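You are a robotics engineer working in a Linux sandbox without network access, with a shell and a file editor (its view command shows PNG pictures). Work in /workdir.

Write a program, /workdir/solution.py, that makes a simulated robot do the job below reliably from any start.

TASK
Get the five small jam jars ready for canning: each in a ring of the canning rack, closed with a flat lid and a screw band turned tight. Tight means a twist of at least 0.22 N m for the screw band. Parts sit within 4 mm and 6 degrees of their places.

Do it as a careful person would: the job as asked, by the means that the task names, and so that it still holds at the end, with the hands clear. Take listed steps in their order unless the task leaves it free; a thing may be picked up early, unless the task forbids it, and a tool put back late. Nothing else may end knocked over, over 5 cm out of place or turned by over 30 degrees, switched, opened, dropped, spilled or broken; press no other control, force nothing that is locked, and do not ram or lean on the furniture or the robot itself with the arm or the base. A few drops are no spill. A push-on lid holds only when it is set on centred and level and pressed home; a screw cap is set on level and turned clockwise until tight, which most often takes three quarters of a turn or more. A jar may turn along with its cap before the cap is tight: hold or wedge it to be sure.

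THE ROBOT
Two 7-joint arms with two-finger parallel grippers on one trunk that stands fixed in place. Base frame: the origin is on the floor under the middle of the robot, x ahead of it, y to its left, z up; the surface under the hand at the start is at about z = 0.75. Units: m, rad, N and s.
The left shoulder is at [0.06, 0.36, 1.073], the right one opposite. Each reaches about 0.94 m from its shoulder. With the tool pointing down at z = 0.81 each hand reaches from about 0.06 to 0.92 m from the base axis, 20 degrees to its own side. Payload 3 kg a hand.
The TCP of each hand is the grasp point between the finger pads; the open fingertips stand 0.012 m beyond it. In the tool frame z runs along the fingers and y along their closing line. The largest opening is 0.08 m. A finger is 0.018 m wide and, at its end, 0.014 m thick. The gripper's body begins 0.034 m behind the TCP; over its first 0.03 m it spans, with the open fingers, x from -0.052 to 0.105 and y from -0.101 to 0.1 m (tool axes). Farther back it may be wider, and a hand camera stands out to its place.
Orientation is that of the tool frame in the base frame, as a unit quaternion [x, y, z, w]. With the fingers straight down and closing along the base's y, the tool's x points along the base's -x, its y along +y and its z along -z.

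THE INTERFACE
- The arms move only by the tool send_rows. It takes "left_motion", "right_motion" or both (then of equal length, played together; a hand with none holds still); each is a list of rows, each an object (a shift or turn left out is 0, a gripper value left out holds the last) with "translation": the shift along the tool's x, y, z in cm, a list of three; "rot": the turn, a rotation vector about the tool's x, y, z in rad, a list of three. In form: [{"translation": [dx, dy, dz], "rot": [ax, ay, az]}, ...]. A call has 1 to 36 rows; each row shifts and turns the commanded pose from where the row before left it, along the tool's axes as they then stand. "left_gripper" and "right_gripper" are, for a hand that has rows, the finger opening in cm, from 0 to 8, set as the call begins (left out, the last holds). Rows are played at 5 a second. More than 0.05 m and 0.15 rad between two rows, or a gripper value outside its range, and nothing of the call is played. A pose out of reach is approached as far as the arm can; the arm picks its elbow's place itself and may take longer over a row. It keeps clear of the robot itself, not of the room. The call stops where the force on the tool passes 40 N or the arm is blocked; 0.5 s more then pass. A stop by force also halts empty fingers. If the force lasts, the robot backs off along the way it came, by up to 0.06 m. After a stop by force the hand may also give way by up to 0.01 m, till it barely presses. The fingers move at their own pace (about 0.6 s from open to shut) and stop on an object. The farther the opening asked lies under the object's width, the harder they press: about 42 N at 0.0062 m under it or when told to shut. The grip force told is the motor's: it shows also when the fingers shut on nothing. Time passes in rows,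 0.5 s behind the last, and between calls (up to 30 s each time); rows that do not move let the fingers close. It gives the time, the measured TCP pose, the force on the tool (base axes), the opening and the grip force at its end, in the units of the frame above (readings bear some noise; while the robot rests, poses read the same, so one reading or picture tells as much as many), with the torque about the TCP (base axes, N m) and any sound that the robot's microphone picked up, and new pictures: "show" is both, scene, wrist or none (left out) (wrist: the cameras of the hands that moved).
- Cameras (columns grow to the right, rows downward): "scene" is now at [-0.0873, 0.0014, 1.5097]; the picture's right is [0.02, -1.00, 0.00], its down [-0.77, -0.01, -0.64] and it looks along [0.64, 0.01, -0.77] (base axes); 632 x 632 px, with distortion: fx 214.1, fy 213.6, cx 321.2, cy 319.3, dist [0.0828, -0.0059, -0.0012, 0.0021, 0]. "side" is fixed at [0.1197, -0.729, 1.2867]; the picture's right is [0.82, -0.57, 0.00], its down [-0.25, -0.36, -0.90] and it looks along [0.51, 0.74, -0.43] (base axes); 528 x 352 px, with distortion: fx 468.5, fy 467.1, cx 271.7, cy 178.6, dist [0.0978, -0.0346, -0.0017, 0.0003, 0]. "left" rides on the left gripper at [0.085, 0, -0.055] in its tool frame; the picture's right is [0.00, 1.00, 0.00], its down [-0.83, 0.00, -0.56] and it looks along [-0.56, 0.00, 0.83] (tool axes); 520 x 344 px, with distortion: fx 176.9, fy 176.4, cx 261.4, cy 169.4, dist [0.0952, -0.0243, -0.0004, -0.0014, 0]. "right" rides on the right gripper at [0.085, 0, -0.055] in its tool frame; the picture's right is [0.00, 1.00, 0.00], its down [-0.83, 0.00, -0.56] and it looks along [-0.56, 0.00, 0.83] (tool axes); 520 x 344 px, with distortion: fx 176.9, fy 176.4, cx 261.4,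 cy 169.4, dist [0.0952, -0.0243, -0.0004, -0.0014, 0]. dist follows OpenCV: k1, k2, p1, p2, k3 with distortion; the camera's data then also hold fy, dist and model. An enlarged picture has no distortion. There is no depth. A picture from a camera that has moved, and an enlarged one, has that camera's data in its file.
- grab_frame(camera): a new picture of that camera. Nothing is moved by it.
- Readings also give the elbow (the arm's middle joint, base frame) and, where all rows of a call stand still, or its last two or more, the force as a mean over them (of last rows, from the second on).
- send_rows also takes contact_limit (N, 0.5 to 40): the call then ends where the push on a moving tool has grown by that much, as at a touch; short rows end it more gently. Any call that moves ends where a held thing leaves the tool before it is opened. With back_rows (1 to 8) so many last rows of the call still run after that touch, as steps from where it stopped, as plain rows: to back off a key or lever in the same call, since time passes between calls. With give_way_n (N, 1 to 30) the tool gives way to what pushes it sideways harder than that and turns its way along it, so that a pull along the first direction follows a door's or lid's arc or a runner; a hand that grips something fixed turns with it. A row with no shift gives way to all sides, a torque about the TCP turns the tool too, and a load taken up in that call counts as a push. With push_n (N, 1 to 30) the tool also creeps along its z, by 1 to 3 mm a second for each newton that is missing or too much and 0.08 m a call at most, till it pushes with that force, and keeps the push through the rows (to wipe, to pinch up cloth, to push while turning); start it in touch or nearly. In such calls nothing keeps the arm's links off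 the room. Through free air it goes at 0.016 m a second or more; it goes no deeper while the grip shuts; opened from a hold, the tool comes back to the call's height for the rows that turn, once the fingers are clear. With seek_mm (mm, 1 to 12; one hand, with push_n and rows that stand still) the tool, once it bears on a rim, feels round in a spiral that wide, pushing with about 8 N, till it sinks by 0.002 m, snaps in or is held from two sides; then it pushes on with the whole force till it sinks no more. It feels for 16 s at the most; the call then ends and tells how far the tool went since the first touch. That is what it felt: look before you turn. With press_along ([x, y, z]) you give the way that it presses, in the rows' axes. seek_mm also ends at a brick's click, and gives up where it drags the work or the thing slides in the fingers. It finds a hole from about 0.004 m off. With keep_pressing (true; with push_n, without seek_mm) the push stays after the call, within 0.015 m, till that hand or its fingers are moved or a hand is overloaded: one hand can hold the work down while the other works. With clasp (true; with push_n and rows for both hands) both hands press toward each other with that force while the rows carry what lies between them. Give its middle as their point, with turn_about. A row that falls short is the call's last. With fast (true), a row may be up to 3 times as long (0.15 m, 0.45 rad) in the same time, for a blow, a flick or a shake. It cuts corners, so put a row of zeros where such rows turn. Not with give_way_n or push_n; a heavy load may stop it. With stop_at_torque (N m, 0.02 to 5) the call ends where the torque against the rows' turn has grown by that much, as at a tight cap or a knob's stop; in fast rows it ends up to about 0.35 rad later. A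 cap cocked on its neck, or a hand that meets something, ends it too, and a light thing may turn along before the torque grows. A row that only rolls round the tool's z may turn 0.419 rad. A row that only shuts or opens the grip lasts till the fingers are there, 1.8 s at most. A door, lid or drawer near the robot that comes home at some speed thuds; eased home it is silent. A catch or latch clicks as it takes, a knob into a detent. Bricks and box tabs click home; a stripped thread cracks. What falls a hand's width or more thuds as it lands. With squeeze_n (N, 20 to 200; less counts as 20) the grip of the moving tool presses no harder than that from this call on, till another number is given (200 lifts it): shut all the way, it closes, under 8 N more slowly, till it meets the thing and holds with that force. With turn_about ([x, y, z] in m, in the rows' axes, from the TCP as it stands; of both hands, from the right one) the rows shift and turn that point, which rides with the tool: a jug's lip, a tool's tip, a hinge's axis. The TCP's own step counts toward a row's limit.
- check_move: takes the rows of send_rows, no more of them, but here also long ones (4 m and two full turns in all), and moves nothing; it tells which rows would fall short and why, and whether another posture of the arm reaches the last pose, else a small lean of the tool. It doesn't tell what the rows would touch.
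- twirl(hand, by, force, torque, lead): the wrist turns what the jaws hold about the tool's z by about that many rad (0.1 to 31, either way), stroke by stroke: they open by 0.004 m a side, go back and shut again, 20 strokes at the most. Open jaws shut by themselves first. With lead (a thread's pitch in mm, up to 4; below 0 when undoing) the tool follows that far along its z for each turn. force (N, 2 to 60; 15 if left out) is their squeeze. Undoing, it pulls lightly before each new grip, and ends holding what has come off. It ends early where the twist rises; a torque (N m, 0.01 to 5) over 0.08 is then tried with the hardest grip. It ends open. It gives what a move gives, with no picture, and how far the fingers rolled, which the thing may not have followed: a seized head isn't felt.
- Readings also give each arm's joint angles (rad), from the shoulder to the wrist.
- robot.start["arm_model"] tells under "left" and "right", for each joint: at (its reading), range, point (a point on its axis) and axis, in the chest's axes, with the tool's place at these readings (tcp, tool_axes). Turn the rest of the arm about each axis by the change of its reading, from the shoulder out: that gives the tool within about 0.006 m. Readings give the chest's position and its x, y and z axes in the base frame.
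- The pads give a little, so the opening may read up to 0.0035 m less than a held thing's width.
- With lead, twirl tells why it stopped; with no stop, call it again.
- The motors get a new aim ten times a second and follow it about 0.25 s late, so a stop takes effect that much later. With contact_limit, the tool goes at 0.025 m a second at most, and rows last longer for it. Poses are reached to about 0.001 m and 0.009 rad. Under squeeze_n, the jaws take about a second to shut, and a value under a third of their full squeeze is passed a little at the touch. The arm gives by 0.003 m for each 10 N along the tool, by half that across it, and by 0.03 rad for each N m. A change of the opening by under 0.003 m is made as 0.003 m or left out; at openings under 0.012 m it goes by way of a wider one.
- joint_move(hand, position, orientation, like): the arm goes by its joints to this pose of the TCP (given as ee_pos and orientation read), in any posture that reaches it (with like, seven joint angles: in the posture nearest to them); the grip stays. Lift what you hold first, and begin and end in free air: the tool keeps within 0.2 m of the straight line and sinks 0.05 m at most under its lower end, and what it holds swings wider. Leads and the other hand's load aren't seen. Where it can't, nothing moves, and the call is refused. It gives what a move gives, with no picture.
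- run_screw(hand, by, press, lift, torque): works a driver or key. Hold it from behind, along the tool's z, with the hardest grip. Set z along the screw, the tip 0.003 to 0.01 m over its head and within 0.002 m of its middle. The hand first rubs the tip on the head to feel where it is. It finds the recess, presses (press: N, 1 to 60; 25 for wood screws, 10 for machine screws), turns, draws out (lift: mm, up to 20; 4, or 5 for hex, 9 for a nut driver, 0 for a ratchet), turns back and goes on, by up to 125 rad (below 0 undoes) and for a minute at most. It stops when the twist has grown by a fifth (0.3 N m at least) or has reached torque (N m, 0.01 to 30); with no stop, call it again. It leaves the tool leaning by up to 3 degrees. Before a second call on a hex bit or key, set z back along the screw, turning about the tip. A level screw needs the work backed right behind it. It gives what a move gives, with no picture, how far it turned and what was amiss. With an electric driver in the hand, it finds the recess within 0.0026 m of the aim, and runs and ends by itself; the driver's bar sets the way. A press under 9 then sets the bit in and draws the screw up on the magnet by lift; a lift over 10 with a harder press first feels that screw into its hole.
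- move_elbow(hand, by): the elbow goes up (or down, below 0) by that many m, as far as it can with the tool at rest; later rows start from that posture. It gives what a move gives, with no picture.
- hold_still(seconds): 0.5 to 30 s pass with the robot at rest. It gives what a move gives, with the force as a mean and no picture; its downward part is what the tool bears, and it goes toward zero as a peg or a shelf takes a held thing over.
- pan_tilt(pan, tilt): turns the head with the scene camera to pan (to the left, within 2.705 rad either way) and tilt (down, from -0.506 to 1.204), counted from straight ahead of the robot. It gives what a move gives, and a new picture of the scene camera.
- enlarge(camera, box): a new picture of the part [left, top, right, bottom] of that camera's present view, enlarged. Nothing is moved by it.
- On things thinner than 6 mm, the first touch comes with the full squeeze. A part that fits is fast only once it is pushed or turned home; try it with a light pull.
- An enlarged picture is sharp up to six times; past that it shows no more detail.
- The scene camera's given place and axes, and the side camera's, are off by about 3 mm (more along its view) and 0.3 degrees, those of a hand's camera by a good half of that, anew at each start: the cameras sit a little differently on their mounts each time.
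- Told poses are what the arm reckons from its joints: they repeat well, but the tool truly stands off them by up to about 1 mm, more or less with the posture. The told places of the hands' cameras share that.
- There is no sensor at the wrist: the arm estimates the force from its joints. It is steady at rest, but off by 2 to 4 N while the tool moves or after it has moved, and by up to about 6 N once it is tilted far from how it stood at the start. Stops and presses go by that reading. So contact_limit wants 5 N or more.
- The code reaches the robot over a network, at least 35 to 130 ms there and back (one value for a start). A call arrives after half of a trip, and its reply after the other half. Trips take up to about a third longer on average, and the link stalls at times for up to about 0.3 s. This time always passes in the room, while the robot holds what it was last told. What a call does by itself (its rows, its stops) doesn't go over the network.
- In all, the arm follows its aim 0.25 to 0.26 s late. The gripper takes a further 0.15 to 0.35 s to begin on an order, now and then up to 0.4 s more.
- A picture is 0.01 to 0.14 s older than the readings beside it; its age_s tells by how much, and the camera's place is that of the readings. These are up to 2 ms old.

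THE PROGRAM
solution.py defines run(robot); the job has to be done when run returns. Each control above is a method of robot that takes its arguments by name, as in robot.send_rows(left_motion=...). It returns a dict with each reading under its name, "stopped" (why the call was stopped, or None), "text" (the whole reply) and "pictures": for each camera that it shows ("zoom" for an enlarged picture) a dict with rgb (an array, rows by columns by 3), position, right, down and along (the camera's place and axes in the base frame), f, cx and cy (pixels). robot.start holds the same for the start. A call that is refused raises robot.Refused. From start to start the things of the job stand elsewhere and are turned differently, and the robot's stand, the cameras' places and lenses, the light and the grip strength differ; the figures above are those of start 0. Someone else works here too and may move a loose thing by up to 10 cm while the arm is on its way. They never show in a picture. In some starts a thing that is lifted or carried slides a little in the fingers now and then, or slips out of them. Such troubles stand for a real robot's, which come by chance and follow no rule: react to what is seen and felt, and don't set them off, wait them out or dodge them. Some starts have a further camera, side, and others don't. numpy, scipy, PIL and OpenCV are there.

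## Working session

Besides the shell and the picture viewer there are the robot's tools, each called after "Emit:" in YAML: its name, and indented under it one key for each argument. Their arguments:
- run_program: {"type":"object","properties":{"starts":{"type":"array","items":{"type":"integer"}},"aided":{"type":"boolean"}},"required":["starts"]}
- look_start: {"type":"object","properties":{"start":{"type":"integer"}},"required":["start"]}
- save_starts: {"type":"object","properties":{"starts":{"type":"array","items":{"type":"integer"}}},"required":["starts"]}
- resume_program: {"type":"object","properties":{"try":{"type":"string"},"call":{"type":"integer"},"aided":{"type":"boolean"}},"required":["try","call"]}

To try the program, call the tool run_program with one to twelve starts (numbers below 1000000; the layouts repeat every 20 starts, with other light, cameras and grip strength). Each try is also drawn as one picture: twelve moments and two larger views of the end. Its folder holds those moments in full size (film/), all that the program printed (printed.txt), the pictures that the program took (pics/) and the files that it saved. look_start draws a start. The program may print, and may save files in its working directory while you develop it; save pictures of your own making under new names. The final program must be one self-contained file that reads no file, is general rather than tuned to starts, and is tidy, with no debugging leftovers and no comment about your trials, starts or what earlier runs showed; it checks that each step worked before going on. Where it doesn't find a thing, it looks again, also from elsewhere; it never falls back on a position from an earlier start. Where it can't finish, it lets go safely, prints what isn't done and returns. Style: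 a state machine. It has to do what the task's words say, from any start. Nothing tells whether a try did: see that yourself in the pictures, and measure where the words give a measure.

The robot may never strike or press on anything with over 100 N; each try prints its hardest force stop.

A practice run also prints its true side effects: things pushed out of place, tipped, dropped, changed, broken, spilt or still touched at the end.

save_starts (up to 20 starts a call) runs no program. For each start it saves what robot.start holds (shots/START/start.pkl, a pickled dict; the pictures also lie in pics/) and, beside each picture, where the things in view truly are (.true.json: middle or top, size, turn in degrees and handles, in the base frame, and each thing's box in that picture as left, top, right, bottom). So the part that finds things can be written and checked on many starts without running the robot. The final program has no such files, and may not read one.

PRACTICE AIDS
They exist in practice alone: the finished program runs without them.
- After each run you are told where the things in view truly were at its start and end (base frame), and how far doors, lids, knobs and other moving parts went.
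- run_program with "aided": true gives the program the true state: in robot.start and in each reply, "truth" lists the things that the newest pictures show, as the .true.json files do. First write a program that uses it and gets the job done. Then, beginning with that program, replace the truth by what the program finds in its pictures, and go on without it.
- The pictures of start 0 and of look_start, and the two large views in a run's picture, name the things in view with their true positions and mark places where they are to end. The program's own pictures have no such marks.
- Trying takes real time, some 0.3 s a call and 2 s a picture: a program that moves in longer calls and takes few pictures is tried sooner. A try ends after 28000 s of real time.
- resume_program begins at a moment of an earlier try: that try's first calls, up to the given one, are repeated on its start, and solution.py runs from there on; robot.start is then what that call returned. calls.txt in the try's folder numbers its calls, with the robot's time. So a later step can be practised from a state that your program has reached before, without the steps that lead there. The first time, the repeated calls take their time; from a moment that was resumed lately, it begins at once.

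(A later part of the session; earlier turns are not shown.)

View /workdir/v/a.png

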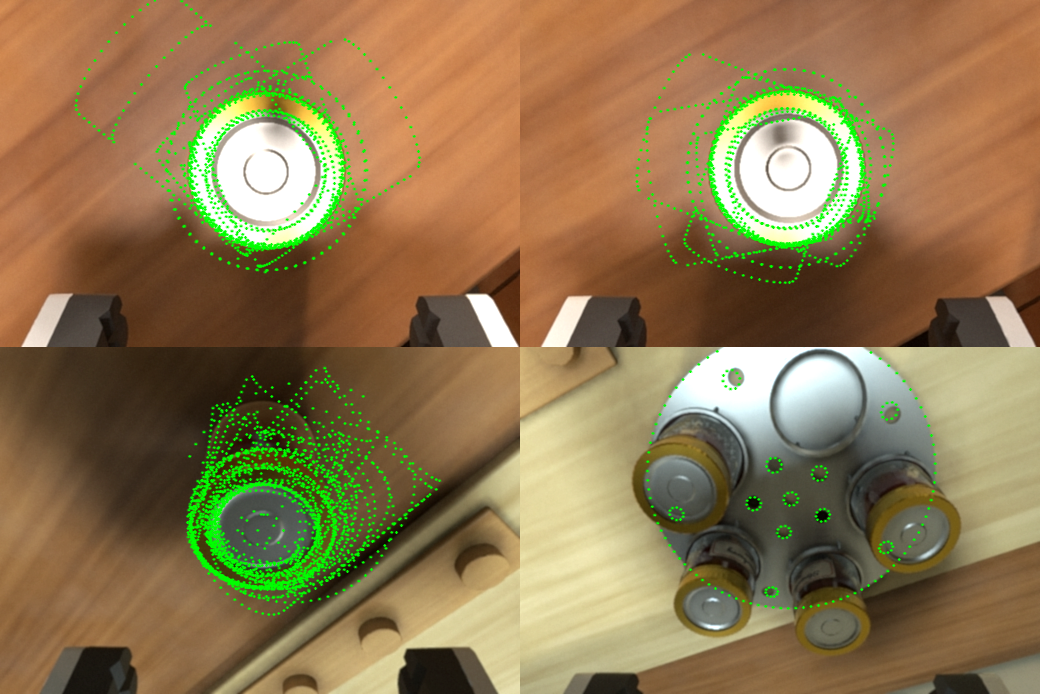

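Emit:
run_program:
  starts: [141,143,145,147,150,154,157,158,142,146,144,151]

```text
start 141: the program ran to its end; ended at 1045 s after 580 calls; force stops 0; side effects: none; picture: runs/020_start141/film.png
truly, at the start (base frame, m): canning rack middle [0.705, 0.086, 0.774], turned -90.0 degrees; small jam jar middle [0.766, 0.266, 0.799], turned -115.0 degrees; flat lid middle [0.548, -0.005, 0.781], turned -90.0 degrees; small jam jar middle [0.572, 0.435, 0.799], turned -174.0 degrees; flat lid middle [0.547, -0.08, 0.781], turned -90.0 degrees; small jam jar middle [0.698, 0.468, 0.799], turned -93.0 degrees; flat lid middle [0.547, -0.155, 0.781], turned -90.0 degrees; small jam jar middle [0.661, 0.251, 0.799], turned 23.0 degrees; flat lid middle [0.547, -0.23, 0.781], turned -90.0 degrees; small jam jar middle [0.449, 0.304, 0.778], turned 87.0 degrees; flat lid middle [0.546, -0.305, 0.781], turned -90.0 degrees; screw band middle [0.779, -0.104, 0.769], turned -90.0 degrees; screw band middle [0.806, -0.305, 0.769], turned -3.0 degrees; screw band middle [0.609, -0.406, 0.757], turned -52.0 degrees; screw band middle [0.695, -0.142, 0.769], turned -84.0 degrees; screw band middle [0.71, -0.409, 0.757], turned -60.0 degrees
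truly, at the end (base frame, m): canning rack middle [0.705, 0.086, 0.774], turned -90.0 degrees; small jam jar middle [0.728, 0.157, 0.803], turned 45.0 degrees; flat lid middle [0.78, 0.086, 0.84], turned 111.0 degrees; small jam jar middle [0.645, 0.043, 0.803], turned -46.0 degrees; flat lid middle [0.727, 0.016, 0.84], turned 103.0 degrees; small jam jar middle [0.646, 0.129, 0.803], turned -3.0 degrees; flat lid middle [0.728, 0.157, 0.84], turned 126.0 degrees; small jam jar middle [0.728, 0.016, 0.803], turned 166.0 degrees; flat lid middle [0.645, 0.043, 0.84], turned 123.0 degrees; small jam jar middle [0.78, 0.086, 0.803], turned 59.0 degrees; flat lid middle [0.646, 0.129, 0.84], turned 94.0 degrees; screw band middle [0.728, 0.157, 0.836], turned 144.0 degrees; screw band middle [0.646, 0.129, 0.836], turned -60.0 degrees; screw band middle [0.78, 0.086, 0.836], turned -43.0 degrees; screw band middle [0.728, 0.016, 0.836], turned -119.0 degrees; screw band middle [0.645, 0.043, 0.836], turned -91.0 degrees

start 143: the program ran to its end; ended at 1026 s after 598 calls; force stops 0; side effects: none; picture: runs/020_start143/film.png
truly, at the start (base frame, m): canning rack middle [0.728, 0.131, 0.774], turned -91.0 degrees; small jam jar middle [0.747, 0.34, 0.799], turned 79.0 degrees; flat lid middle [0.568, 0.042, 0.781], turned -91.0 degrees; small jam jar middle [0.718, 0.426, 0.799], turned 68.0 degrees; flat lid middle [0.567, -0.033, 0.781], turned -91.0 degrees; small jam jar middle [0.79, 0.532, 0.799], turned -31.0 degrees; flat lid middle [0.565, -0.108, 0.781], turned -91.0 degrees; small jam jar middle [0.662, 0.322, 0.799], turned -74.0 degrees; flat lid middle [0.563, -0.183, 0.781], turned -91.0 degrees; small jam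 jar middle [0.592, 0.411, 0.799], turned 57.0 degrees; flat lid middle [0.561, -0.258, 0.781], turned -91.0 degrees; screw band middle [0.798, -0.061, 0.769], turned -91.0 degrees; screw band middle [0.8, -0.355, 0.757], turned 153.0 degrees; screw band middle [0.652, -0.296, 0.769], turned 72.0 degrees; screw band middle [0.658, -0.033, 0.769], turned -63.0 degrees; screw band middle [0.647, -0.18, 0.769], turned 113.0 degrees
truly, at the end (base frame, m): canning rack middle [0.728, 0.13, 0.774], turned -91.0 degrees; small jam jar middle [0.748, 0.06, 0.803], turned 127.0 degrees; flat lid middle [0.801, 0.129, 0.84], turned 23.0 degrees; small jam jar middle [0.669, 0.175, 0.803], turned 123.0 degrees; flat lid middle [0.753, 0.198, 0.84], turned 31.0 degrees; small jam jar middle [0.667, 0.088, 0.803], turned 15.0 degrees; flat lid middle [0.748, 0.06, 0.84], turned 19.0 degrees; small jam jar middle [0.801, 0.128, 0.803], turned -9.0 degrees; flat lid middle [0.67, 0.175, 0.84], turned 41.0 degrees; small jam jar middle [0.752, 0.199, 0.803], turned 116.0 degrees; flat lid middle [0.667, 0.089, 0.84], turned 45.0 degrees; screw band middle [0.669, 0.175, 0.836], turned -109.0 degrees; screw band middle [0.667, 0.088, 0.836], turned -27.0 degrees; screw band middle [0.748, 0.06, 0.836], turned -160.0 degrees; screw band middle [0.801, 0.128, 0.836], turned 131.0 degrees; screw band middle [0.752, 0.199, 0.836], turned 20.0 degrees

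start 145: the program ran to its end; ended at 981 s after 572 calls; force stops 0; side effects: none; picture: runs/020_start145/film.png
truly, at the start (base frame, m): canning rack middle [0.693, 0.004, 0.774], turned -89.0 degrees; small jam jar middle [0.775, 0.172, 0.799], turned 1.0 degrees; flat lid middle [0.538, -0.09, 0.781], turned -89.0 degrees; small jam jar middle [0.756, 0.276, 0.799], turned 161.0 degrees; flat lid middle [0.539, -0.165, 0.781], turned -89.0 degrees; small jam jar middle [0.51, 0.265, 0.799], turned 22.0 degrees; flat lid middle [0.54, -0.24, 0.781], turned -89.0 degrees; small jam jar middle [0.624, 0.17, 0.799], turned 154.0 degrees; flat lid middle [0.541, -0.315, 0.781], turned -89.0 degrees; small jam jar middle [0.632, 0.385, 0.799], turned -147.0 degrees; flat lid middle [0.542, -0.39, 0.781], turned -89.0 degrees; screw band middle [0.771, -0.185, 0.769], turned -89.0 degrees; screw band middle [0.785, -0.288, 0.769], turned 97.0 degrees; screw band middle [0.644, -0.465, 0.757], turned 154.0 degrees; screw band middle [0.646, -0.201, 0.769], turned 32.0 degrees; screw band middle [0.696, -0.375, 0.769], turned -8.0 degrees
truly, at the end (base frame, m): canning rack middle [0.693, 0.004, 0.774], turned -89.0 degrees; small jam jar middle [0.716, 0.075, 0.803], turned 107.0 degrees; flat lid middle [0.767, 0.006, 0.84], turned 39.0 degrees; small jam jar middle [0.634, 0.048, 0.803], turned -117.0 degrees; flat lid middle [0.718, -0.066, 0.84], turned 16.0 degrees; small jam jar middle [0.718, -0.066, 0.803], turned 71.0 degrees; flat lid middle [0.716, 0.075, 0.84], turned 80.0 degrees; small jam jar middle [0.768, 0.006, 0.803], turned -117.0 degrees; flat lid middle [0.635, -0.041, 0.84], turned 58.0 degrees; small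 jam jar middle [0.635, -0.041, 0.803], turned -88.0 degrees; flat lid middle [0.634, 0.048, 0.84], turned 80.0 degrees; screw band middle [0.635, -0.041, 0.836], turned 175.0 degrees; screw band middle [0.634, 0.048, 0.836], turned 3.0 degrees; screw band middle [0.718, -0.066, 0.836], turned 83.0 degrees; screw band middle [0.768, 0.006, 0.836], turned -80.0 degrees; screw band middle [0.716, 0.075, 0.836], turned -84.0 degrees

start 147: the program did not end by itself; ended at 279 s after 155 calls; force stops 0; side effects: jam jar4 is still touched; picture: runs/020_start147/film.png
truly, at the start (base frame, m): canning rack middle [0.739, 0.08, 0.774], turned -92.0 degrees; small jam jar middle [0.738, 0.247, 0.799], turned 14.0 degrees; flat lid middle [0.543, -0.001, 0.781], turned -92.0 degrees; small jam jar middle [0.54, 0.266, 0.799], turned -14.0 degrees; flat lid middle [0.541, -0.076, 0.781], turned -92.0 degrees; small jam jar middle [0.745, 0.489, 0.799], turned -89.0 degrees; flat lid middle [0.538, -0.151, 0.781], turned -92.0 degrees; small jam jar middle [0.657, 0.291, 0.799], turned -171.0 degrees; flat lid middle [0.536, -0.226, 0.781], turned -92.0 degrees; small jam jar middle [0.604, 0.414, 0.799], turned 178.0 degrees; flat lid middle [0.533, -0.301, 0.781], turned -92.0 degrees; screw band middle [0.772, -0.107, 0.769], turned -92.0 degrees; screw band middle [0.774, -0.202, 0.769], turned -92.0 degrees; screw band middle [0.697, -0.33, 0.769], turned 163.0 degrees; screw band middle [0.647, -0.101, 0.769], turned -149.0 degrees; screw band middle [0.773, -0.375, 0.757], turned 77.0 degrees
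truly, at the end (base frame, m): canning rack middle [0.739, 0.08, 0.774], turned -92.0 degrees; small jam jar middle [0.738, 0.247, 0.799], turned 14.0 degrees; flat lid middle [0.812, 0.078, 0.84], turned 48.0 degrees; small jam jar middle [0.813, 0.078, 0.803], turned -169.0 degrees; flat lid middle [0.541, -0.076, 0.781], turned -92.0 degrees; small jam jar middle [0.745, 0.489, 0.799], turned -89.0 degrees; flat lid middle [0.538, -0.151, 0.781], turned -92.0 degrees; small jam jar middle [0.657, 0.29, 0.824], turned -171.0 degrees; flat lid middle [0.536, -0.226, 0.781], turned -92.0 degrees; small jam jar middle [0.604, 0.414, 0.799], turned 178.0 degrees; flat lid middle [0.533, -0.301, 0.781], turned -92.0 degrees; screw band middle [0.772, -0.107, 0.769], turned -92.0 degrees; screw band middle [0.774, -0.202, 0.769], turned -92.0 degrees; screw band middle [0.697, -0.33, 0.769], turned 163.0 degrees; screw band middle [0.813, 0.078, 0.836], turned 87.0 degrees; screw band middle [0.773, -0.375, 0.757], turned 77.0 degrees
plan closed jar left tilt-16 roll50 cost0.87 stretch0.368
    #130 t240 l n9 gripper=6.8 p[398.4,16.9,893.6] F[-0.5, -0.1, -0.4] w68.0 q0.0,0.2 
  fit pic23 closed_top q0.52 p[413.3,5.1,750.1] tilt0.5 
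  plan closed jar left tilt-16 roll50 cost0.86 stretch0.367
    #132 t242 l n3 gripper=6.8 p[409.4,8.5,848.6] F[-1.9, -1.2, 0.4] w68.0 q0.0,0.3 
    #133 t243 l n6 contact_limit=7.0 p[413.9,5.3,825.9] F[-0.9, -0.5, -0.2] w68.0 q-0.0,0.3 
    #134 t245 l n1 gripper=0.0 p[414.,5.4,826.] F[-1.3, -0.7, -0.6] w54.0 q-0.0,0.3 
    #135 t246 l n3  p[413.5,4.7,850.8] F[-0.5, 0.3, -5.0] w54.0 q-0.0,0.3 
    #136 t251 l n19  p[814.6,78.9,875.3] F[-1.7, -0.6, -3.7] w54.0 q-0.1,-0.0 
  fit pic24 closed_top q0.63 p[815.6,78.2,799.3] tilt0.4 
  inhand closed jar p[20.3,-0.4,73.2] was[20.8,0.,73.1] tilt[-0.2 -0.2  0. ]
    #138 t252 l n1  p[812.4,77.3,867.2] F[-0.2, 0.3, -3.7] w54.0 q-0.0,-0.0 
    #139 t253 l n1  p[813.6,78.6,866.6] F[-1.6, 0.3, -3.0] w54.0 q-0.1,-0.0 
    #140 t253 l n1  p[813.5,78.4,866.7] F[-1.8, -0.8, -2.9] w54.0 q-0.0,-0.0 
    #141 t256 l n9 contact_limit=7.0 p[813.4,78.,841.9] F[0.2, -0.4, -0.8] w54.0 q-0.0,-0.0 stopped in row 9 (left hand): TOUCH, as far along as the tool got stopped in row 9 (left hand)=the force on the tool changed by as much as was asked; the commanded pose now lies on the row's line, as far along as the tool got
    #142 t257 l n1 gripper=6.8 p[813.3,78.,841.9] F[0.4, -0.6, -0.7] w68.0 q-0.0,-0.0 
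    #143 t258 l n1  p[802.2,82.8,878.3] F[-1.5, -1.1, -2.4] w68.0 q-0.0,-0.0 
== survey #143 t258
    #144 t259 l n4  p[802.6,82.4,942.] F[-2.3, -0.5, -1.8] w68.0 q-0.0,-0.0 
    #145 t262 joint_move left p[319.3,579.5,1000.4] q-0.1 
  survey pic27 rack[743.,78.6] q0.36 racked1 O:(61,41 q63) (74,24 q57) (74,48 q66) (66,29 q57) B:(77,-37 q45) (77,-11 q41) (77,-20 q40) (69,-33 q61) l:(53,-30 q62) (54,-8 q61) (54,-15 q67) (54,-23 q73)
== fetch_jar #148 t262
  plan open jar left tilt0 roll42 cost0.26 stretch0.517
    #149 t270 joint_move left p[656.9,287.4,939.5] q-0.2 
    #150 t272 l n1 gripper=7.4 p[657.6,288.1,906.8] F[-0.4, -0.2, -0.4] w74.0 q-0.2,-0.1 
  fit pic28 jar_mouth q0.66 p[658.6,289.6,760.5] tilt0.3 
  plan open jar left tilt0 roll42 cost0.26 stretch0.517
    #152 t273 l n3 gripper=7.4 p[658.8,289.6,857.4] F[-1.6, -0.8, 0.4] w74.0 q-0.1,-0.1 
    #153 t276 l n11 contact_limit=7.0 p[658.5,290.1,812.] F[-0.7, -0.5, 0.4] w74.0 q-0.1,-0.1 
    #154 t278 l n1 gripper=0.0 p[658.4,290.2,812.5] F[-1.8, 0.1, 0.2] w55.5 q-0.1,-0.1

start 150: the program ran to its end; ended at 1101 s after 609 calls; force stops 0; side effects: none; picture: runs/020_start150/film.png
truly, at the start (base frame, m): canning rack middle [0.706, -0.016, 0.774], turned -177.0 degrees; small jam jar middle [0.757, 0.163, 0.799], turned -116.0 degrees; flat lid middle [0.535, -0.106, 0.781], turned -91.0 degrees; small jam jar middle [0.788, 0.27, 0.799], turned -47.0 degrees; flat lid middle [0.534, -0.181, 0.781], turned -91.0 degrees; small jam jar middle [0.758, 0.387, 0.799], turned 86.0 degrees; flat lid middle [0.533, -0.256, 0.781], turned -91.0 degrees; small jam jar middle [0.64, 0.19, 0.799], turned -49.0 degrees; flat lid middle [0.531, -0.331, 0.781], turned -91.0 degrees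; small jam jar middle [0.443, -0.06, 0.778], turned -92.0 degrees; flat lid middle [0.53, -0.406, 0.781], turned -91.0 degrees; screw band middle [0.741, -0.197, 0.769], turned 142.0 degrees; screw band middle [0.773, -0.488, 0.757], turned 145.0 degrees; screw band middle [0.608, -0.346, 0.769], turned 166.0 degrees; screw band middle [0.617, -0.229, 0.769], turned 34.0 degrees; screw band middle [0.666, -0.445, 0.769], turned -36.0 degrees
truly, at the end (base frame, m): canning rack middle [0.706, -0.016, 0.774], turned -177.0 degrees; small jam jar middle [0.71, -0.089, 0.803], turned -47.0 degrees; flat lid middle [0.776, -0.035, 0.84], turned 32.0 degrees; small jam jar middle [0.66, 0.042, 0.803], turned 44.0 degrees; flat lid middle [0.746, 0.045, 0.84], turned 70.0 degrees; small jam jar middle [0.637, -0.042, 0.803], turned 138.0 degrees; flat lid middle [0.711, -0.089, 0.84], turned 38.0 degrees; small jam jar middle [0.746, 0.045, 0.803], turned 59.0 degrees; flat lid middle [0.659, 0.042, 0.84], turned 88.0 degrees; small jam jar middle [0.776, -0.035, 0.803], turned -74.0 degrees; flat lid middle [0.637, -0.041, 0.84], turned 59.0 degrees; screw band middle [0.71, -0.089, 0.836], turned 56.0 degrees; screw band middle [0.637, -0.042, 0.836], turned 81.0 degrees; screw band middle [0.776, -0.035, 0.836], turned 27.0 degrees; screw band middle [0.746, 0.045, 0.836], turned -72.0 degrees; screw band middle [0.66, 0.042, 0.836], turned 130.0 degrees

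start 154: the program ran to its end; ended at 1148 s after 619 calls; force stops 0; side effects: none; picture: runs/020_start154/film.png
truly, at the start (base frame, m): canning rack middle [0.733, 0.124, 0.774], turned -94.0 degrees; small jam jar middle [0.824, 0.298, 0.799], turned 121.0 degrees; flat lid middle [0.571, 0.042, 0.781], turned -94.0 degrees; small jam jar middle [0.578, 0.295, 0.799], turned -130.0 degrees; flat lid middle [0.566, -0.033, 0.781], turned -94.0 degrees; small jam jar middle [0.77, 0.453, 0.799], turned -138.0 degrees; flat lid middle [0.561, -0.108, 0.781], turned -94.0 degrees; small jam jar middle [0.676, 0.318, 0.799], turned -77.0 degrees; flat lid middle [0.556, -0.183, 0.781], turned -94.0 degrees; small jam jar middle [0.646, 0.469, 0.799], turned 129.0 degrees; flat lid middle [0.551, -0.257, 0.781], turned -94.0 degrees; screw band middle [0.778, -0.034, 0.769], turned -178.0 degrees; screw band middle [0.764, -0.136, 0.769], turned 26.0 degrees; screw band middle [0.663, -0.197, 0.769], turned 98.0 degrees; screw band middle [0.695, -0.043, 0.769], turned 87.0 degrees; screw band middle [0.694, -0.324, 0.765], turned -147.0 degrees
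truly, at the end (base frame, m): canning rack middle [0.733, 0.124, 0.774], turned -94.0 degrees; small jam jar middle [0.753, 0.052, 0.803], turned -147.0 degrees; flat lid middle [0.808, 0.118, 0.84], turned 37.0 degrees; small jam jar middle [0.808, 0.118, 0.803], turned -48.0 degrees; flat lid middle [0.762, 0.192, 0.84], turned -111.0 degrees; small jam jar middle [0.672, 0.083, 0.803], turned -63.0 degrees; flat lid middle [0.753, 0.051, 0.84], turned 57.0 degrees; small jam jar middle [0.762, 0.192, 0.803], turned -148.0 degrees; flat lid middle [0.676, 0.17, 0.84], turned 84.0 degrees; small jam jar middle [0.676, 0.17, 0.803], turned -135.0 degrees; flat lid middle [0.671, 0.083, 0.84], turned 67.0 degrees; screw band middle [0.753, 0.052, 0.836], turned 114.0 degrees; screw band middle [0.672, 0.083, 0.836], turned -99.0 degrees; screw band middle [0.762, 0.192, 0.836], turned -177.0 degrees; screw band middle [0.808, 0.118, 0.836], turned -74.0 degrees; screw band middle [0.676, 0.17, 0.836], turned -148.0 degrees

start 157: the program ran to its end; ended at 1007 s after 594 calls; force stops 0; side effects: none; picture: runs/020_start157/film.png
truly, at the start (base frame, m): canning rack middle [0.747, -0.05, 0.774], turned -92.0 degrees; small jam jar middle [0.797, 0.115, 0.799], turned -151.0 degrees; flat lid middle [0.587, -0.136, 0.781], turned -92.0 degrees; small jam jar middle [0.792, 0.223, 0.799], turned -103.0 degrees; flat lid middle [0.584, -0.211, 0.781], turned -92.0 degrees; small jam jar middle [0.785, 0.332, 0.799], turned 116.0 degrees; flat lid middle [0.581, -0.286, 0.781], turned -92.0 degrees; small jam jar middle [0.676, 0.12, 0.799], turned 111.0 degrees; flat lid middle [0.578, -0.361, 0.781], turned -92.0 degrees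; small jam jar middle [0.622, 0.3, 0.799], turned 132.0 degrees; flat lid middle [0.576, -0.436, 0.781], turned -92.0 degrees; screw band middle [0.815, -0.243, 0.769], turned -92.0 degrees; screw band middle [0.684, -0.503, 0.764], turned -83.0 degrees; screw band middle [0.806, -0.382, 0.769], turned 149.0 degrees; screw band middle [0.67, -0.241, 0.769], turned -178.0 degrees; screw band middle [0.653, -0.395, 0.769], turned -124.0 degrees
truly, at the end (base frame, m): canning rack middle [0.747, -0.05, 0.774], turned -92.0 degrees; small jam jar middle [0.767, -0.12, 0.803], turned -36.0 degrees; flat lid middle [0.821, -0.053, 0.84], turned 63.0 degrees; small jam jar middle [0.69, -0.004, 0.803], turned 16.0 degrees; flat lid middle [0.772, 0.019, 0.84], turned 124.0 degrees; small jam jar middle [0.687, -0.091, 0.803], turned -141.0 degrees; flat lid middle [0.767, -0.12, 0.84], turned 93.0 degrees; small jam jar middle [0.821, -0.053, 0.803], turned -141.0 degrees; flat lid middle [0.69, -0.004, 0.84], turned 108.0 degrees; small jam jar middle [0.772, 0.018, 0.803], turned -80.0 degrees; flat lid middle [0.687, -0.091, 0.84], turned 107.0 degrees; screw band middle [0.69, -0.004, 0.836], turned -150.0 degrees; screw band middle [0.767, -0.12, 0.836], turned -104.0 degrees; screw band middle [0.687, -0.091, 0.836], turned 43.0 degrees; screw band middle [0.821, -0.053, 0.836], turned 68.0 degrees; screw band middle [0.772, 0.018, 0.836], turned -169.0 degrees

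start 158: the program ran to its end; ended at 1036 s after 596 calls; force stops 0; side effects: none; picture: runs/020_start158/film.png
truly, at the start (base frame, m): canning rack middle [0.747, 0.139, 0.774], turned -92.0 degrees; small jam jar middle [0.814, 0.317, 0.799], turned -117.0 degrees; flat lid middle [0.587, 0.053, 0.781], turned -92.0 degrees; small jam jar middle [0.574, 0.332, 0.799], turned 177.0 degrees; flat lid middle [0.584, -0.022, 0.781], turned -92.0 degrees; small jam jar middle [0.834, 0.539, 0.799], turned 139.0 degrees; flat lid middle [0.581, -0.097, 0.781], turned -92.0 degrees; small jam jar middle [0.718, 0.305, 0.799], turned 103.0 degrees; flat lid middle [0.578, -0.172, 0.781], turned -92.0 degrees; small jam jar middle [0.718, 0.524, 0.799], turned -97.0 degrees; flat lid middle [0.575, -0.247, 0.781], turned -92.0 degrees; screw band middle [0.815, -0.053, 0.769], turned -92.0 degrees; screw band middle [0.778, -0.162, 0.769], turned 83.0 degrees; screw band middle [0.705, -0.3, 0.766], turned 11.0 degrees; screw band middle [0.726, -0.048, 0.769], turned -95.0 degrees; screw band middle [0.684, -0.152, 0.769], turned -146.0 degrees
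truly, at the end (base frame, m): canning rack middle [0.747, 0.139, 0.774], turned -92.0 degrees; small jam jar middle [0.768, 0.067, 0.803], turned -20.0 degrees; flat lid middle [0.822, 0.137, 0.84], turned 58.0 degrees; small jam jar middle [0.822, 0.137, 0.803], turned -85.0 degrees; flat lid middle [0.774, 0.209, 0.84], turned 68.0 degrees; small jam jar middle [0.686, 0.099, 0.803], turned 59.0 degrees; flat lid middle [0.768, 0.068, 0.84], turned 67.0 degrees; small jam jar middle [0.773, 0.208, 0.803], turned -150.0 degrees; flat lid middle [0.69, 0.185, 0.84], turned 82.0 degrees; small jam jar middle [0.69, 0.186, 0.803], turned -7.0 degrees; flat lid middle [0.686, 0.098, 0.84], turned 75.0 degrees; screw band middle [0.686, 0.099, 0.836], turned -82.0 degrees; screw band middle [0.69, 0.186, 0.836], turned -22.0 degrees; screw band middle [0.768, 0.067, 0.836], turned -171.0 degrees; screw band middle [0.773, 0.208, 0.836], turned 150.0 degrees; screw band middle [0.822, 0.137, 0.836], turned 111.0 degrees

start 142: the program ran to its end; ended at 1157 s after 629 calls; force stops 0; side effects: none; picture: runs/020_start142/film.png
truly, at the start (base frame, m): canning rack middle [0.705, 0.081, 0.774], turned -90.0 degrees; small jam jar middle [0.788, 0.245, 0.799], turned 81.0 degrees; flat lid middle [0.548, -0.011, 0.781], turned -90.0 degrees; small jam jar middle [0.616, 0.552, 0.777], turned -178.0 degrees; flat lid middle [0.548, -0.086, 0.781], turned -90.0 degrees; small jam jar middle [0.745, 0.56, 0.777], turned -7.0 degrees; flat lid middle [0.548, -0.161, 0.781], turned -90.0 degrees; small jam jar middle [0.606, 0.263, 0.799], turned 45.0 degrees; flat lid middle [0.548, -0.236, 0.781], turned -90.0 degrees; small jam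 jar middle [0.552, 0.356, 0.799], turned -51.0 degrees; flat lid middle [0.548, -0.311, 0.781], turned -90.0 degrees; screw band middle [0.776, -0.151, 0.769], turned 28.0 degrees; screw band middle [0.773, -0.293, 0.769], turned 76.0 degrees; screw band middle [0.747, -0.386, 0.757], turned -17.0 degrees; screw band middle [0.668, -0.083, 0.769], turned 162.0 degrees; screw band middle [0.636, -0.214, 0.769], turned -118.0 degrees
truly, at the end (base frame, m): canning rack middle [0.705, 0.081, 0.774], turned -90.0 degrees; small jam jar middle [0.728, 0.011, 0.803], turned 118.0 degrees; flat lid middle [0.779, 0.082, 0.84], turned 69.0 degrees; small jam jar middle [0.646, 0.124, 0.803], turned 41.0 degrees; flat lid middle [0.727, 0.151, 0.84], turned 67.0 degrees; small jam jar middle [0.645, 0.038, 0.803], turned 43.0 degrees; flat lid middle [0.729, 0.011, 0.84], turned 8.0 degrees; small jam jar middle [0.779, 0.082, 0.803], turned 158.0 degrees; flat lid middle [0.646, 0.124, 0.84], turned 76.0 degrees; small jam jar middle [0.727, 0.151, 0.803], turned 45.0 degrees; flat lid middle [0.646, 0.038, 0.84], turned 86.0 degrees; screw band middle [0.728, 0.011, 0.836], turned -127.0 degrees; screw band middle [0.646, 0.124, 0.836], turned -44.0 degrees; screw band middle [0.645, 0.038, 0.836], turned -35.0 degrees; screw band middle [0.779, 0.082, 0.836], turned 27.0 degrees; screw band middle [0.727, 0.151, 0.836], turned 139.0 degrees

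start 146: the program ran to its end; ended at 1120 s after 627 calls; force stops 0; side effects: none; picture: runs/020_start146/film.png
truly, at the start (base frame, m): canning rack middle [0.708, -0.036, 0.774], turned -92.0 degrees; small jam jar middle [0.728, 0.134, 0.799], turned 14.0 degrees; flat lid middle [0.548, -0.121, 0.781], turned -92.0 degrees; small jam jar middle [0.706, 0.341, 0.799], turned -90.0 degrees; flat lid middle [0.545, -0.196, 0.781], turned -92.0 degrees; small jam jar middle [0.45, 0.145, 0.777], turned 94.0 degrees; flat lid middle [0.542, -0.271, 0.781], turned -92.0 degrees; small jam jar middle [0.627, 0.164, 0.799], turned -129.0 degrees; flat lid middle [0.539, -0.346, 0.781], turned -92.0 degrees; small jam jar middle [0.615, 0.34, 0.799], turned -137.0 degrees; flat lid middle [0.536, -0.421, 0.781], turned -92.0 degrees; screw band middle [0.776, -0.228, 0.769], turned -92.0 degrees; screw band middle [0.612, -0.326, 0.769], turned 180.0 degrees; screw band middle [0.66, -0.479, 0.765], turned -81.0 degrees; screw band middle [0.636, -0.243, 0.769], turned -21.0 degrees; screw band middle [0.772, -0.506, 0.757], turned -46.0 degrees
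truly, at the end (base frame, m): canning rack middle [0.708, -0.036, 0.774], turned -92.0 degrees; small jam jar middle [0.729, -0.107, 0.803], turned 94.0 degrees; flat lid middle [0.783, -0.039, 0.84], turned 27.0 degrees; small jam jar middle [0.647, -0.077, 0.803], turned -7.0 degrees; flat lid middle [0.735, 0.033, 0.84], turned 87.0 degrees; small jam jar middle [0.783, -0.038, 0.803], turned -66.0 degrees; flat lid middle [0.729, -0.106, 0.84], turned 49.0 degrees; small jam jar middle [0.735, 0.033, 0.803], turned -3.0 degrees; flat lid middle [0.651, 0.009, 0.84], turned 68.0 degrees; small jam jar middle [0.651, 0.01, 0.803], turned -64.0 degrees; flat lid middle [0.647, -0.077, 0.84], turned 82.0 degrees; screw band middle [0.651, 0.01, 0.836], turned 72.0 degrees; screw band middle [0.735, 0.033, 0.836], turned 98.0 degrees; screw band middle [0.729, -0.107, 0.836], turned -118.0 degrees; screw band middle [0.783, -0.038, 0.836], turned 176.0 degrees; screw band middle [0.647, -0.077, 0.836], turned -74.0 degrees

start 144: the program ran to its end; ended at 1071 s after 584 calls; force stops 0; side effects: none; picture: runs/020_start144/film.png
truly, at the start (base frame, m): canning rack middle [0.76, 0.039, 0.774], turned -91.0 degrees; small jam jar middle [0.835, 0.243, 0.799], turned -99.0 degrees; flat lid middle [0.602, -0.05, 0.781], turned -91.0 degrees; small jam jar middle [0.536, 0.178, 0.792], turned -125.0 degrees; flat lid middle [0.6, -0.125, 0.781], turned -91.0 degrees; small jam jar middle [0.847, 0.338, 0.799], turned 79.0 degrees; flat lid middle [0.599, -0.2, 0.781], turned -91.0 degrees; small jam jar middle [0.683, 0.204, 0.799], turned 104.0 degrees; flat lid middle [0.597, -0.275, 0.781], turned -91.0 degrees; small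 jam jar middle [0.666, 0.418, 0.799], turned -47.0 degrees; flat lid middle [0.596, -0.35, 0.781], turned -91.0 degrees; screw band middle [0.825, -0.164, 0.769], turned -177.0 degrees; screw band middle [0.856, -0.285, 0.769], turned 92.0 degrees; screw band middle [0.793, -0.376, 0.769], turned 37.0 degrees; screw band middle [0.71, -0.139, 0.769], turned 96.0 degrees; screw band middle [0.687, -0.259, 0.769], turned -179.0 degrees
truly, at the end (base frame, m): canning rack middle [0.76, 0.039, 0.774], turned -91.0 degrees; small jam jar middle [0.702, 0.083, 0.803], turned 153.0 degrees; flat lid middle [0.834, 0.038, 0.84], turned 54.0 degrees; small jam jar middle [0.834, 0.037, 0.803], turned -25.0 degrees; flat lid middle [0.784, 0.109, 0.84], turned 59.0 degrees; small jam jar middle [0.7, -0.003, 0.803], turned -26.0 degrees; flat lid middle [0.782, -0.032, 0.84], turned 40.0 degrees; small jam jar middle [0.784, 0.109, 0.803], turned -159.0 degrees; flat lid middle [0.702, 0.083, 0.84], turned 70.0 degrees; small jam jar middle [0.782, -0.032, 0.803], turned 4.0 degrees; flat lid middle [0.7, -0.002, 0.84], turned 54.0 degrees; screw band middle [0.782, -0.032, 0.836], turned 60.0 degrees; screw band middle [0.7, -0.003, 0.836], turned 127.0 degrees; screw band middle [0.702, 0.083, 0.836], turned -72.0 degrees; screw band middle [0.834, 0.037, 0.836], turned -102.0 degrees; screw band middle [0.784, 0.109, 0.836], turned 64.0 degrees

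start 151: the program ran to its end; ended at 1063 s after 607 calls; force stops 0; side effects: none; picture: runs/020_start151/film.png
truly, at the start (base frame, m): canning rack middle [0.755, 0.131, 0.774], turned -90.0 degrees; small jam jar middle [0.815, 0.311, 0.799], turned -115.0 degrees; flat lid middle [0.598, 0.039, 0.781], turned -90.0 degrees; small jam jar middle [0.832, 0.42, 0.799], turned -119.0 degrees; flat lid middle [0.598, -0.036, 0.781], turned -90.0 degrees; small jam jar middle [0.807, 0.612, 0.777], turned 172.0 degrees; flat lid middle [0.598, -0.111, 0.781], turned -90.0 degrees; small jam jar middle [0.723, 0.333, 0.799], turned 26.0 degrees; flat lid middle [0.598, -0.186, 0.781], turned -90.0 degrees; small jam jar middle [0.7, 0.432, 0.799], turned 47.0 degrees; flat lid middle [0.598, -0.261, 0.781], turned -90.0 degrees; screw band middle [0.794, -0.055, 0.769], turned -2.0 degrees; screw band middle [0.747, -0.342, 0.757], turned -115.0 degrees; screw band middle [0.664, -0.322, 0.764], turned 93.0 degrees; screw band middle [0.678, -0.071, 0.769], turned 30.0 degrees; screw band middle [0.691, -0.243, 0.769], turned -44.0 degrees
truly, at the end (base frame, m): canning rack middle [0.755, 0.131, 0.774], turned -90.0 degrees; small jam jar middle [0.779, 0.061, 0.803], turned -16.0 degrees; flat lid middle [0.829, 0.133, 0.84], turned 77.0 degrees; small jam jar middle [0.695, 0.087, 0.803], turned -48.0 degrees; flat lid middle [0.778, 0.06, 0.84], turned 65.0 degrees; small jam jar middle [0.695, 0.174, 0.803], turned -49.0 degrees; flat lid middle [0.778, 0.203, 0.84], turned 83.0 degrees; small jam jar middle [0.829, 0.132, 0.803], turned 142.0 degrees; flat lid middle [0.695, 0.088, 0.84], turned 58.0 degrees; small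 jam jar middle [0.778, 0.203, 0.803], turned 148.0 degrees; flat lid middle [0.695, 0.174, 0.84], turned 92.0 degrees; screw band middle [0.695, 0.087, 0.836], turned -6.0 degrees; screw band middle [0.695, 0.174, 0.836], turned 88.0 degrees; screw band middle [0.779, 0.061, 0.836], turned 59.0 degrees; screw band middle [0.829, 0.132, 0.836], turned -56.0 degrees; screw band middle [0.778, 0.203, 0.836], turned -136.0 degrees
```

```bash
cd /workdir; ls -la runs/020_start147 runs/020_start145 | head -40; tail -5 runs/020_start147/calls.txt | cut -c1-300; tail -3 runs/020_start147/printed.txt | cut -c1-200; for d in runs/020_start*; do echo $d $(grep -E "^(Trouble|Trace|All five|Not done|end)" $d/printed.txt | cut -c1-90 | tr '\n' '|'); done; dmesg 2>/dev/null | tail -5; df -h /workdir /tmp; free -m
```

```text
runs/020_start145:
total 1348
drwxr-xr-x  4 agent agent    4096 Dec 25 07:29 .
drwxr-xr-x 87 agent agent    4096 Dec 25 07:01 ..
-rw-r--r--  1 agent agent   12289 Jan  1  1970 calls.txt
drwxr-xr-x  2 agent agent    4096 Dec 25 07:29 film
-rw-r--r--  1 agent agent 1161351 Jan  1  1970 film.png
-rw-r--r--  1 agent agent   32840 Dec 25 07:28 fits.pkl
drwxr-xr-x  2 agent agent    4096 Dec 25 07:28 pics
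-rw-r--r--  1 agent agent   58920 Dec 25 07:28 printed.txt
-rw-r--r--  1 agent agent   78255 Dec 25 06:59 solution.py

runs/020_start147:
total 1212
drwxr-xr-x  4 agent agent    4096 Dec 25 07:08 .
drwxr-xr-x 87 agent agent    4096 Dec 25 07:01 ..
-rw-r--r--  1 agent agent    3205 Jan  1  1970 calls.txt
drwxr-xr-x  2 agent agent    4096 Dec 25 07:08 film
-rw-r--r--  1 agent agent 1119992 Jan  1  1970 film.png
drwxr-xr-x  2 agent agent    4096 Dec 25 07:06 pics
-rw-r--r--  1 agent agent   14605 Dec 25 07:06 printed.txt
-rw-r--r--  1 agent agent   78255 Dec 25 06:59 solution.py
151 271.7 s enlarge
152 273.2 s send_rows
153 275.9 s send_rows
154 277.6 s send_rows
155 278.7 s send_rows
    #152 t273 l n3 gripper=7.4 p[658.8,289.6,857.4] F[-1.6, -0.8, 0.4] w74.0 q-0.1,-0.1 
    #153 t276 l n11 contact_limit=7.0 p[658.5,290.1,812.] F[-0.7, -0.5, 0.4] w74.0 q-0.1,-0.1 
    #154 t278 l n1 gripper=0.0 p[658.4,290.2,812.5] F[-1.8, 0.1, 0.2] w55.5 q-0.1,-0.1 
runs/020_start141 All five jars stand closed in the rack.|end 580 1044.5 1704|
runs/020_start142 Trouble: the band does not go over the lid|All five jars stand closed in the rack.|end 629 1156.3 1922|
runs/020_start143 All five jars stand closed in the rack.|end 598 1025.4 1826|
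runs/020_start144 All five jars stand closed in the rack.|end 584 1070.3 1868|
runs/020_start145 All five jars stand closed in the rack.|end 572 980.5 1768|
runs/020_start146 Trouble: the jar is not where it stood|Trouble: the lid has slipped out|All five jars stand closed in the rack.|end 627 1119.4 1847|
runs/020_start147 Trouble: the open jar has slipped out|
runs/020_start150 Trouble: the right hand did not get through: None|Trouble: the fingers did not shut on the band|All five jars stand closed in the rack.|end 609 1100.3 1877|
runs/020_start151 All five jars stand closed in the rack.|end 607 1063.2 1776|
runs/020_start154 Trouble: the closed jar is not where it was|All five jars stand closed in the rack.|end 619 1147.1 2015|
runs/020_start157 All five jars stand closed in the rack.|end 594 1006.7 1747|
runs/020_start158 All five jars stand closed in the rack.|end 596 1035.8 1760|
Filesystem      Size  Used Avail Use% Mounted on
/dev/vda        252G  6.0G   76G   8% /
/dev/vda        252G  6.0G   76G   8% /
               total        used        free      shared  buff/cache   available
Mem:            3984         402        3574          13         258        3581
Swap:              0           0           0
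```

```bash
cd /workdir && for s in 142 146 150 154; do echo "--- $s"; grep -n "^Trouble" -B9 -A1 runs/020_start$s/printed.txt | cut -c1-190; done; echo; grep -n "^Trouble" -B4 -A8 runs/020_start147/printed.txt | cut -c1-200
```

```text
--- 142
334-== put_band #271 t496
335-    #272 t504 r n36  p[426.5,-52.,888.8] F[0.5, -0.3, -0.7] w53.2 q0.5,-2.9 
336-    #273 t505 r n3  p[410.8,-46.9,888.8] F[-0.2, -1.0, -0.1] w53.2 q0.6,-3.0 
337-  fit pic45 band_top q0.63 p[411.1,-46.5,874.9] tilt0.2 
338-  inhand band p[0.5,-0.2,13.9] was[-0.7,0.,15.4] tilt[0.1 0.1 0. ]
339-  fit pic45 jar_neck q0.68 p[408.9,-50.4,750.1] tilt0.0 
340-    #275 t507 r n4  p[408.6,-50.6,843.] F[0.1, 0.3, -0.2] w53.2 q0.5,-3.0 
341-    #276 t509 r n10 contact_limit=6.0 p[408.5,-50.6,840.2] F[0.0, -0.8, -0.3] w53.2 q0.4,-2.9 stopped in row 5 (right hand): TOUCH, as far along as the tool got stopped in row 5 (right h
342-    #277 t510 r n8 contact_limit=6.0 p[408.5,-50.3,839.4] F[-0.3, 0.3, -0.7] w53.2 q0.4,-3.0 stopped in row 4 (right hand): TOUCH, as far along as the tool got stopped in row 4 (right ha
343:Trouble: the band does not go over the lid
344-== recover #277 t510
--- 146
31-    #23 t62 joint_move left p[319.6,579.7,999.8] q-0.1 
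32-    #24 t65 joint_move right p[409.4,-49.4,940.4] q0.1 
33-    #25 t66 r n3 gripper=8.0 p[410.4,-50.4,873.4] F[-0.1, -0.1, 2.4] w80.0 q0.1,-2.3 
34-  fit pic4 jar_mouth q0.07 p[434.4,-35.5,747.9] tilt0.0 
35-  fit pic4 lidded_top q0.16 p[435.1,-31.3,747.6] tilt6.3 
36-  fit pic4 closed_top q0.08 p[435.6,-31.7,751.] tilt0.0 
37-  fit pic4 jar_mouth q0.07 p[407.8,-55.8,751.3] tilt3.0 
38-  fit pic4 lidded_top q0.16 p[435.1,-31.3,747.6] tilt6.3 
39-  fit pic4 closed_top q0.09 p[429.8,-30.,749.1] tilt3.5 
40:Trouble: the jar is not where it stood
41-== recover #26 t66
--
636-    #511 t929 r n18 gripper=6.2 p[537.,-419.1,859.4] F[-1.4, -0.5, 0.2] w62.0 q-0.4,1.0 
637-  fit pic78 lid_top q0.68 p[535.7,-420.2,780.2] tilt0.6 
638-  plan lid right tilt0 roll-108 cost0.20 stretch0.399
639-    #513 t931 r n3 gripper=6.2 p[536.,-419.7,811.8] F[-1.6, -0.5, 0.6] w62.0 q-0.4,0.9 
640-    #514 t933 r n6 contact_limit=7.0 p[536.,-420.7,790.4] F[-0.8, 0.5, 0.8] w62.0 q-0.3,0.8 
641-    #515 t934 r n1 gripper=0.0 p[535.9,-420.6,790.5] F[-0.9, 0.4, 0.7] w46.2 q-0.3,0.8 
642-    #516 t936 r n3  p[536.,-420.6,815.1] F[-2.1, -0.1, 0.0] w46.2 q-0.4,0.9 
643-== put_lid #516 t936
644-    #517 t938 r n20  p[478.9,-253.7,884.3] F[-0.8, 0.3, 0.5] w11.0 q-0.3,1.1 stopped in row 11 (right hand): the held thing left the tool; the commanded pose is now the measured one hear
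645:Trouble: the lid has slipped out
646-== recover #517 t938
--- 150
23-    #15 t39 r n1  p[428.1,-61.2,775.9] F[-1.1, -0.7, 0.0] w74.0 q2.3,1.6 
24-    #16 t40 r n1 gripper=0.0 p[428.1,-61.3,776.4] F[0.1, 0.1, -0.5] w55.5 q2.3,1.6 
25-    #17 t42 r n3  p[428.,-61.4,801.9] F[-0.2, 0.5, -2.5] w55.5 q2.3,1.5 
26-    #18 t44 r n9  p[409.6,0.3,849.1] F[0.1, -2.4, -3.8] w55.5 q2.9,0.7 
27-    #19 t48 r n18  p[410.1,0.4,819.7] F[0.5, 0.1, -2.7] w55.5 q2.5,0.4 
28-    #20 t51 r n10 contact_limit=6.0 p[411.1,0.5,802.6] F[-0.5, 0.5, -0.8] w55.5 q2.5,0.4 stopped in row 9 (right hand): TOUCH, as far along as the tool got stopped in row 9 (right hand)=t
29-    #21 t52 r n1 gripper=7.4 p[410.6,0.6,802.6] F[-0.1, 1.4, -2.2] w74.5 q2.5,0.4 
30-    #22 t53 r n3  p[410.2,-45.4,822.5] F[-0.1, 0.6, -0.8] w74.5 q2.4,0.4 
31-    #23 t57 r n19 gripper=8.0 p[409.6,-17.1,883.8] F[0.6, -0.1, -1.0] w80.0 q2.3,2.1  right hand out of reach, approached as far as the arm can: row 13 (row 13: joint 7 at its  right hand
32:Trouble: the right hand did not get through: None
33-== recover #23 t57
--
71-  fit pic12 jar_neck q0.87 p[411.6,-2.6,749.9] tilt0.0 
72-== take_band #52 t101
73-  plan band right tilt0 roll-49 cost0.25 stretch0.497
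74-    #53 t105 r n14 gripper=6.6 p[617.1,-225.9,849.8] F[0.3, -1.6, -0.1] w65.5 q-0.3,-0.1 
75-  fit pic13 band_top q0.64 p[616.6,-229.5,763.] tilt0.3 
76-  plan band right tilt0 roll-48 cost0.25 stretch0.492
77-    #55 t107 r n3 gripper=6.6 p[616.8,-229.2,798.5] F[-0.9, -0.4, 0.2] w65.5 q-0.2,-0.1 
78-    #56 t109 r n6 contact_limit=7.0 p[616.7,-229.2,777.1] F[-0.4, -0.8, 0.2] w65.5 q-0.2,-0.1 
79-    #57 t110 r n1 gripper=0.0 p[616.7,-229.2,777.1] F[-0.6, -0.8, 0.2] w0.0 q-0.2,-0.1 
80:Trouble: the fingers did not shut on the band
81-== recover #57 t110
--- 154
285-  fit pic34 closed_top q0.18 p[397.9,-21.2,785.6] tilt4.3 
286-  fit pic34 jar_mouth q0.29 p[399.2,-34.3,783.4] tilt6.5 
287-  fit pic34 lidded_top q0.22 p[392.7,-21.,786.9] tilt8.5 
288-  fit pic34 jar_mouth q0.20 p[387.3,-31.3,794.6] tilt15.8 
289-  fit pic34 closed_top q0.18 p[387.4,-2.3,794.4] tilt17.0 
290-  fit pic34 jar_side q0.18 p[453.6,-104.1,816.] tilt88.2 
291-  fit pic34 closed_side q0.17 p[454.3,-44.4,815.] tilt91.4 
292-  fit pic34 jar_side q0.23 p[403.8,5.3,819.3] tilt92.1 
293-  fit pic34 closed_side q0.18 p[368.7,-9.,816.2] tilt90.9 
294:Trouble: the closed jar is not where it was
295-== recover #220 t412

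12-    #11 t19 l n11 contact_limit=7.0 p[542.8,264.6,807.1] F[-0.3, -0.5, 1.0] w74.0 q0.0,0.0 
13-    #12 t21 l n1 gripper=0.0 p[542.7,264.5,807.4] F[1.0, -0.3, 0.9] w55.5 q0.0,0.0 
14-    #13 t22 l n3  p[542.6,264.4,832.2] F[0.2, -0.5, -4.6] w55.5 q0.0,0.0 
15-    #14 t24 l n15  p[480.2,116.7,832.4] F[0.7, 0.5, -0.8] w0.0 q0.1,0.1 stopped in row 8 (left hand): the held thing left the tool; the commanded pose is now the measured one stopped in row 8 (left
16:Trouble: the open jar has slipped out
17-== recover #14 t24
18-    #15 t25 l n1 gripper=0.8 p[480.2,116.7,832.5] F[0.0, -0.2, 0.3] w8.0 q0.1,0.1 
19-    #16 t26 l n3  p[479.9,116.4,882.] F[0.2, -1.2, -1.7] w8.0 q0.2,0.1 
20-== survey #16 t26
21-    #17 t28 l n4  p[479.9,116.9,940.9] F[0.1, -0.5, -1.4] w8.0 q0.2,0.0 
22-    #18 t30 joint_move left p[319.2,580.6,999.8] q-0.1 
23-  survey pic6 rack[736.,77.4] q0.26 racked0 O:(61,41 q63) (74,24 q57) (76,49 q74) (66,29 q57) (46,19 q0) B:(77,-37 q43) (77,-11 q40) (77,-20 q40) (65,-10 q59) (69,-33 q61) l:(53,-30 q62) (54,-8 q63
24-== fetch_jar #21 t30
```

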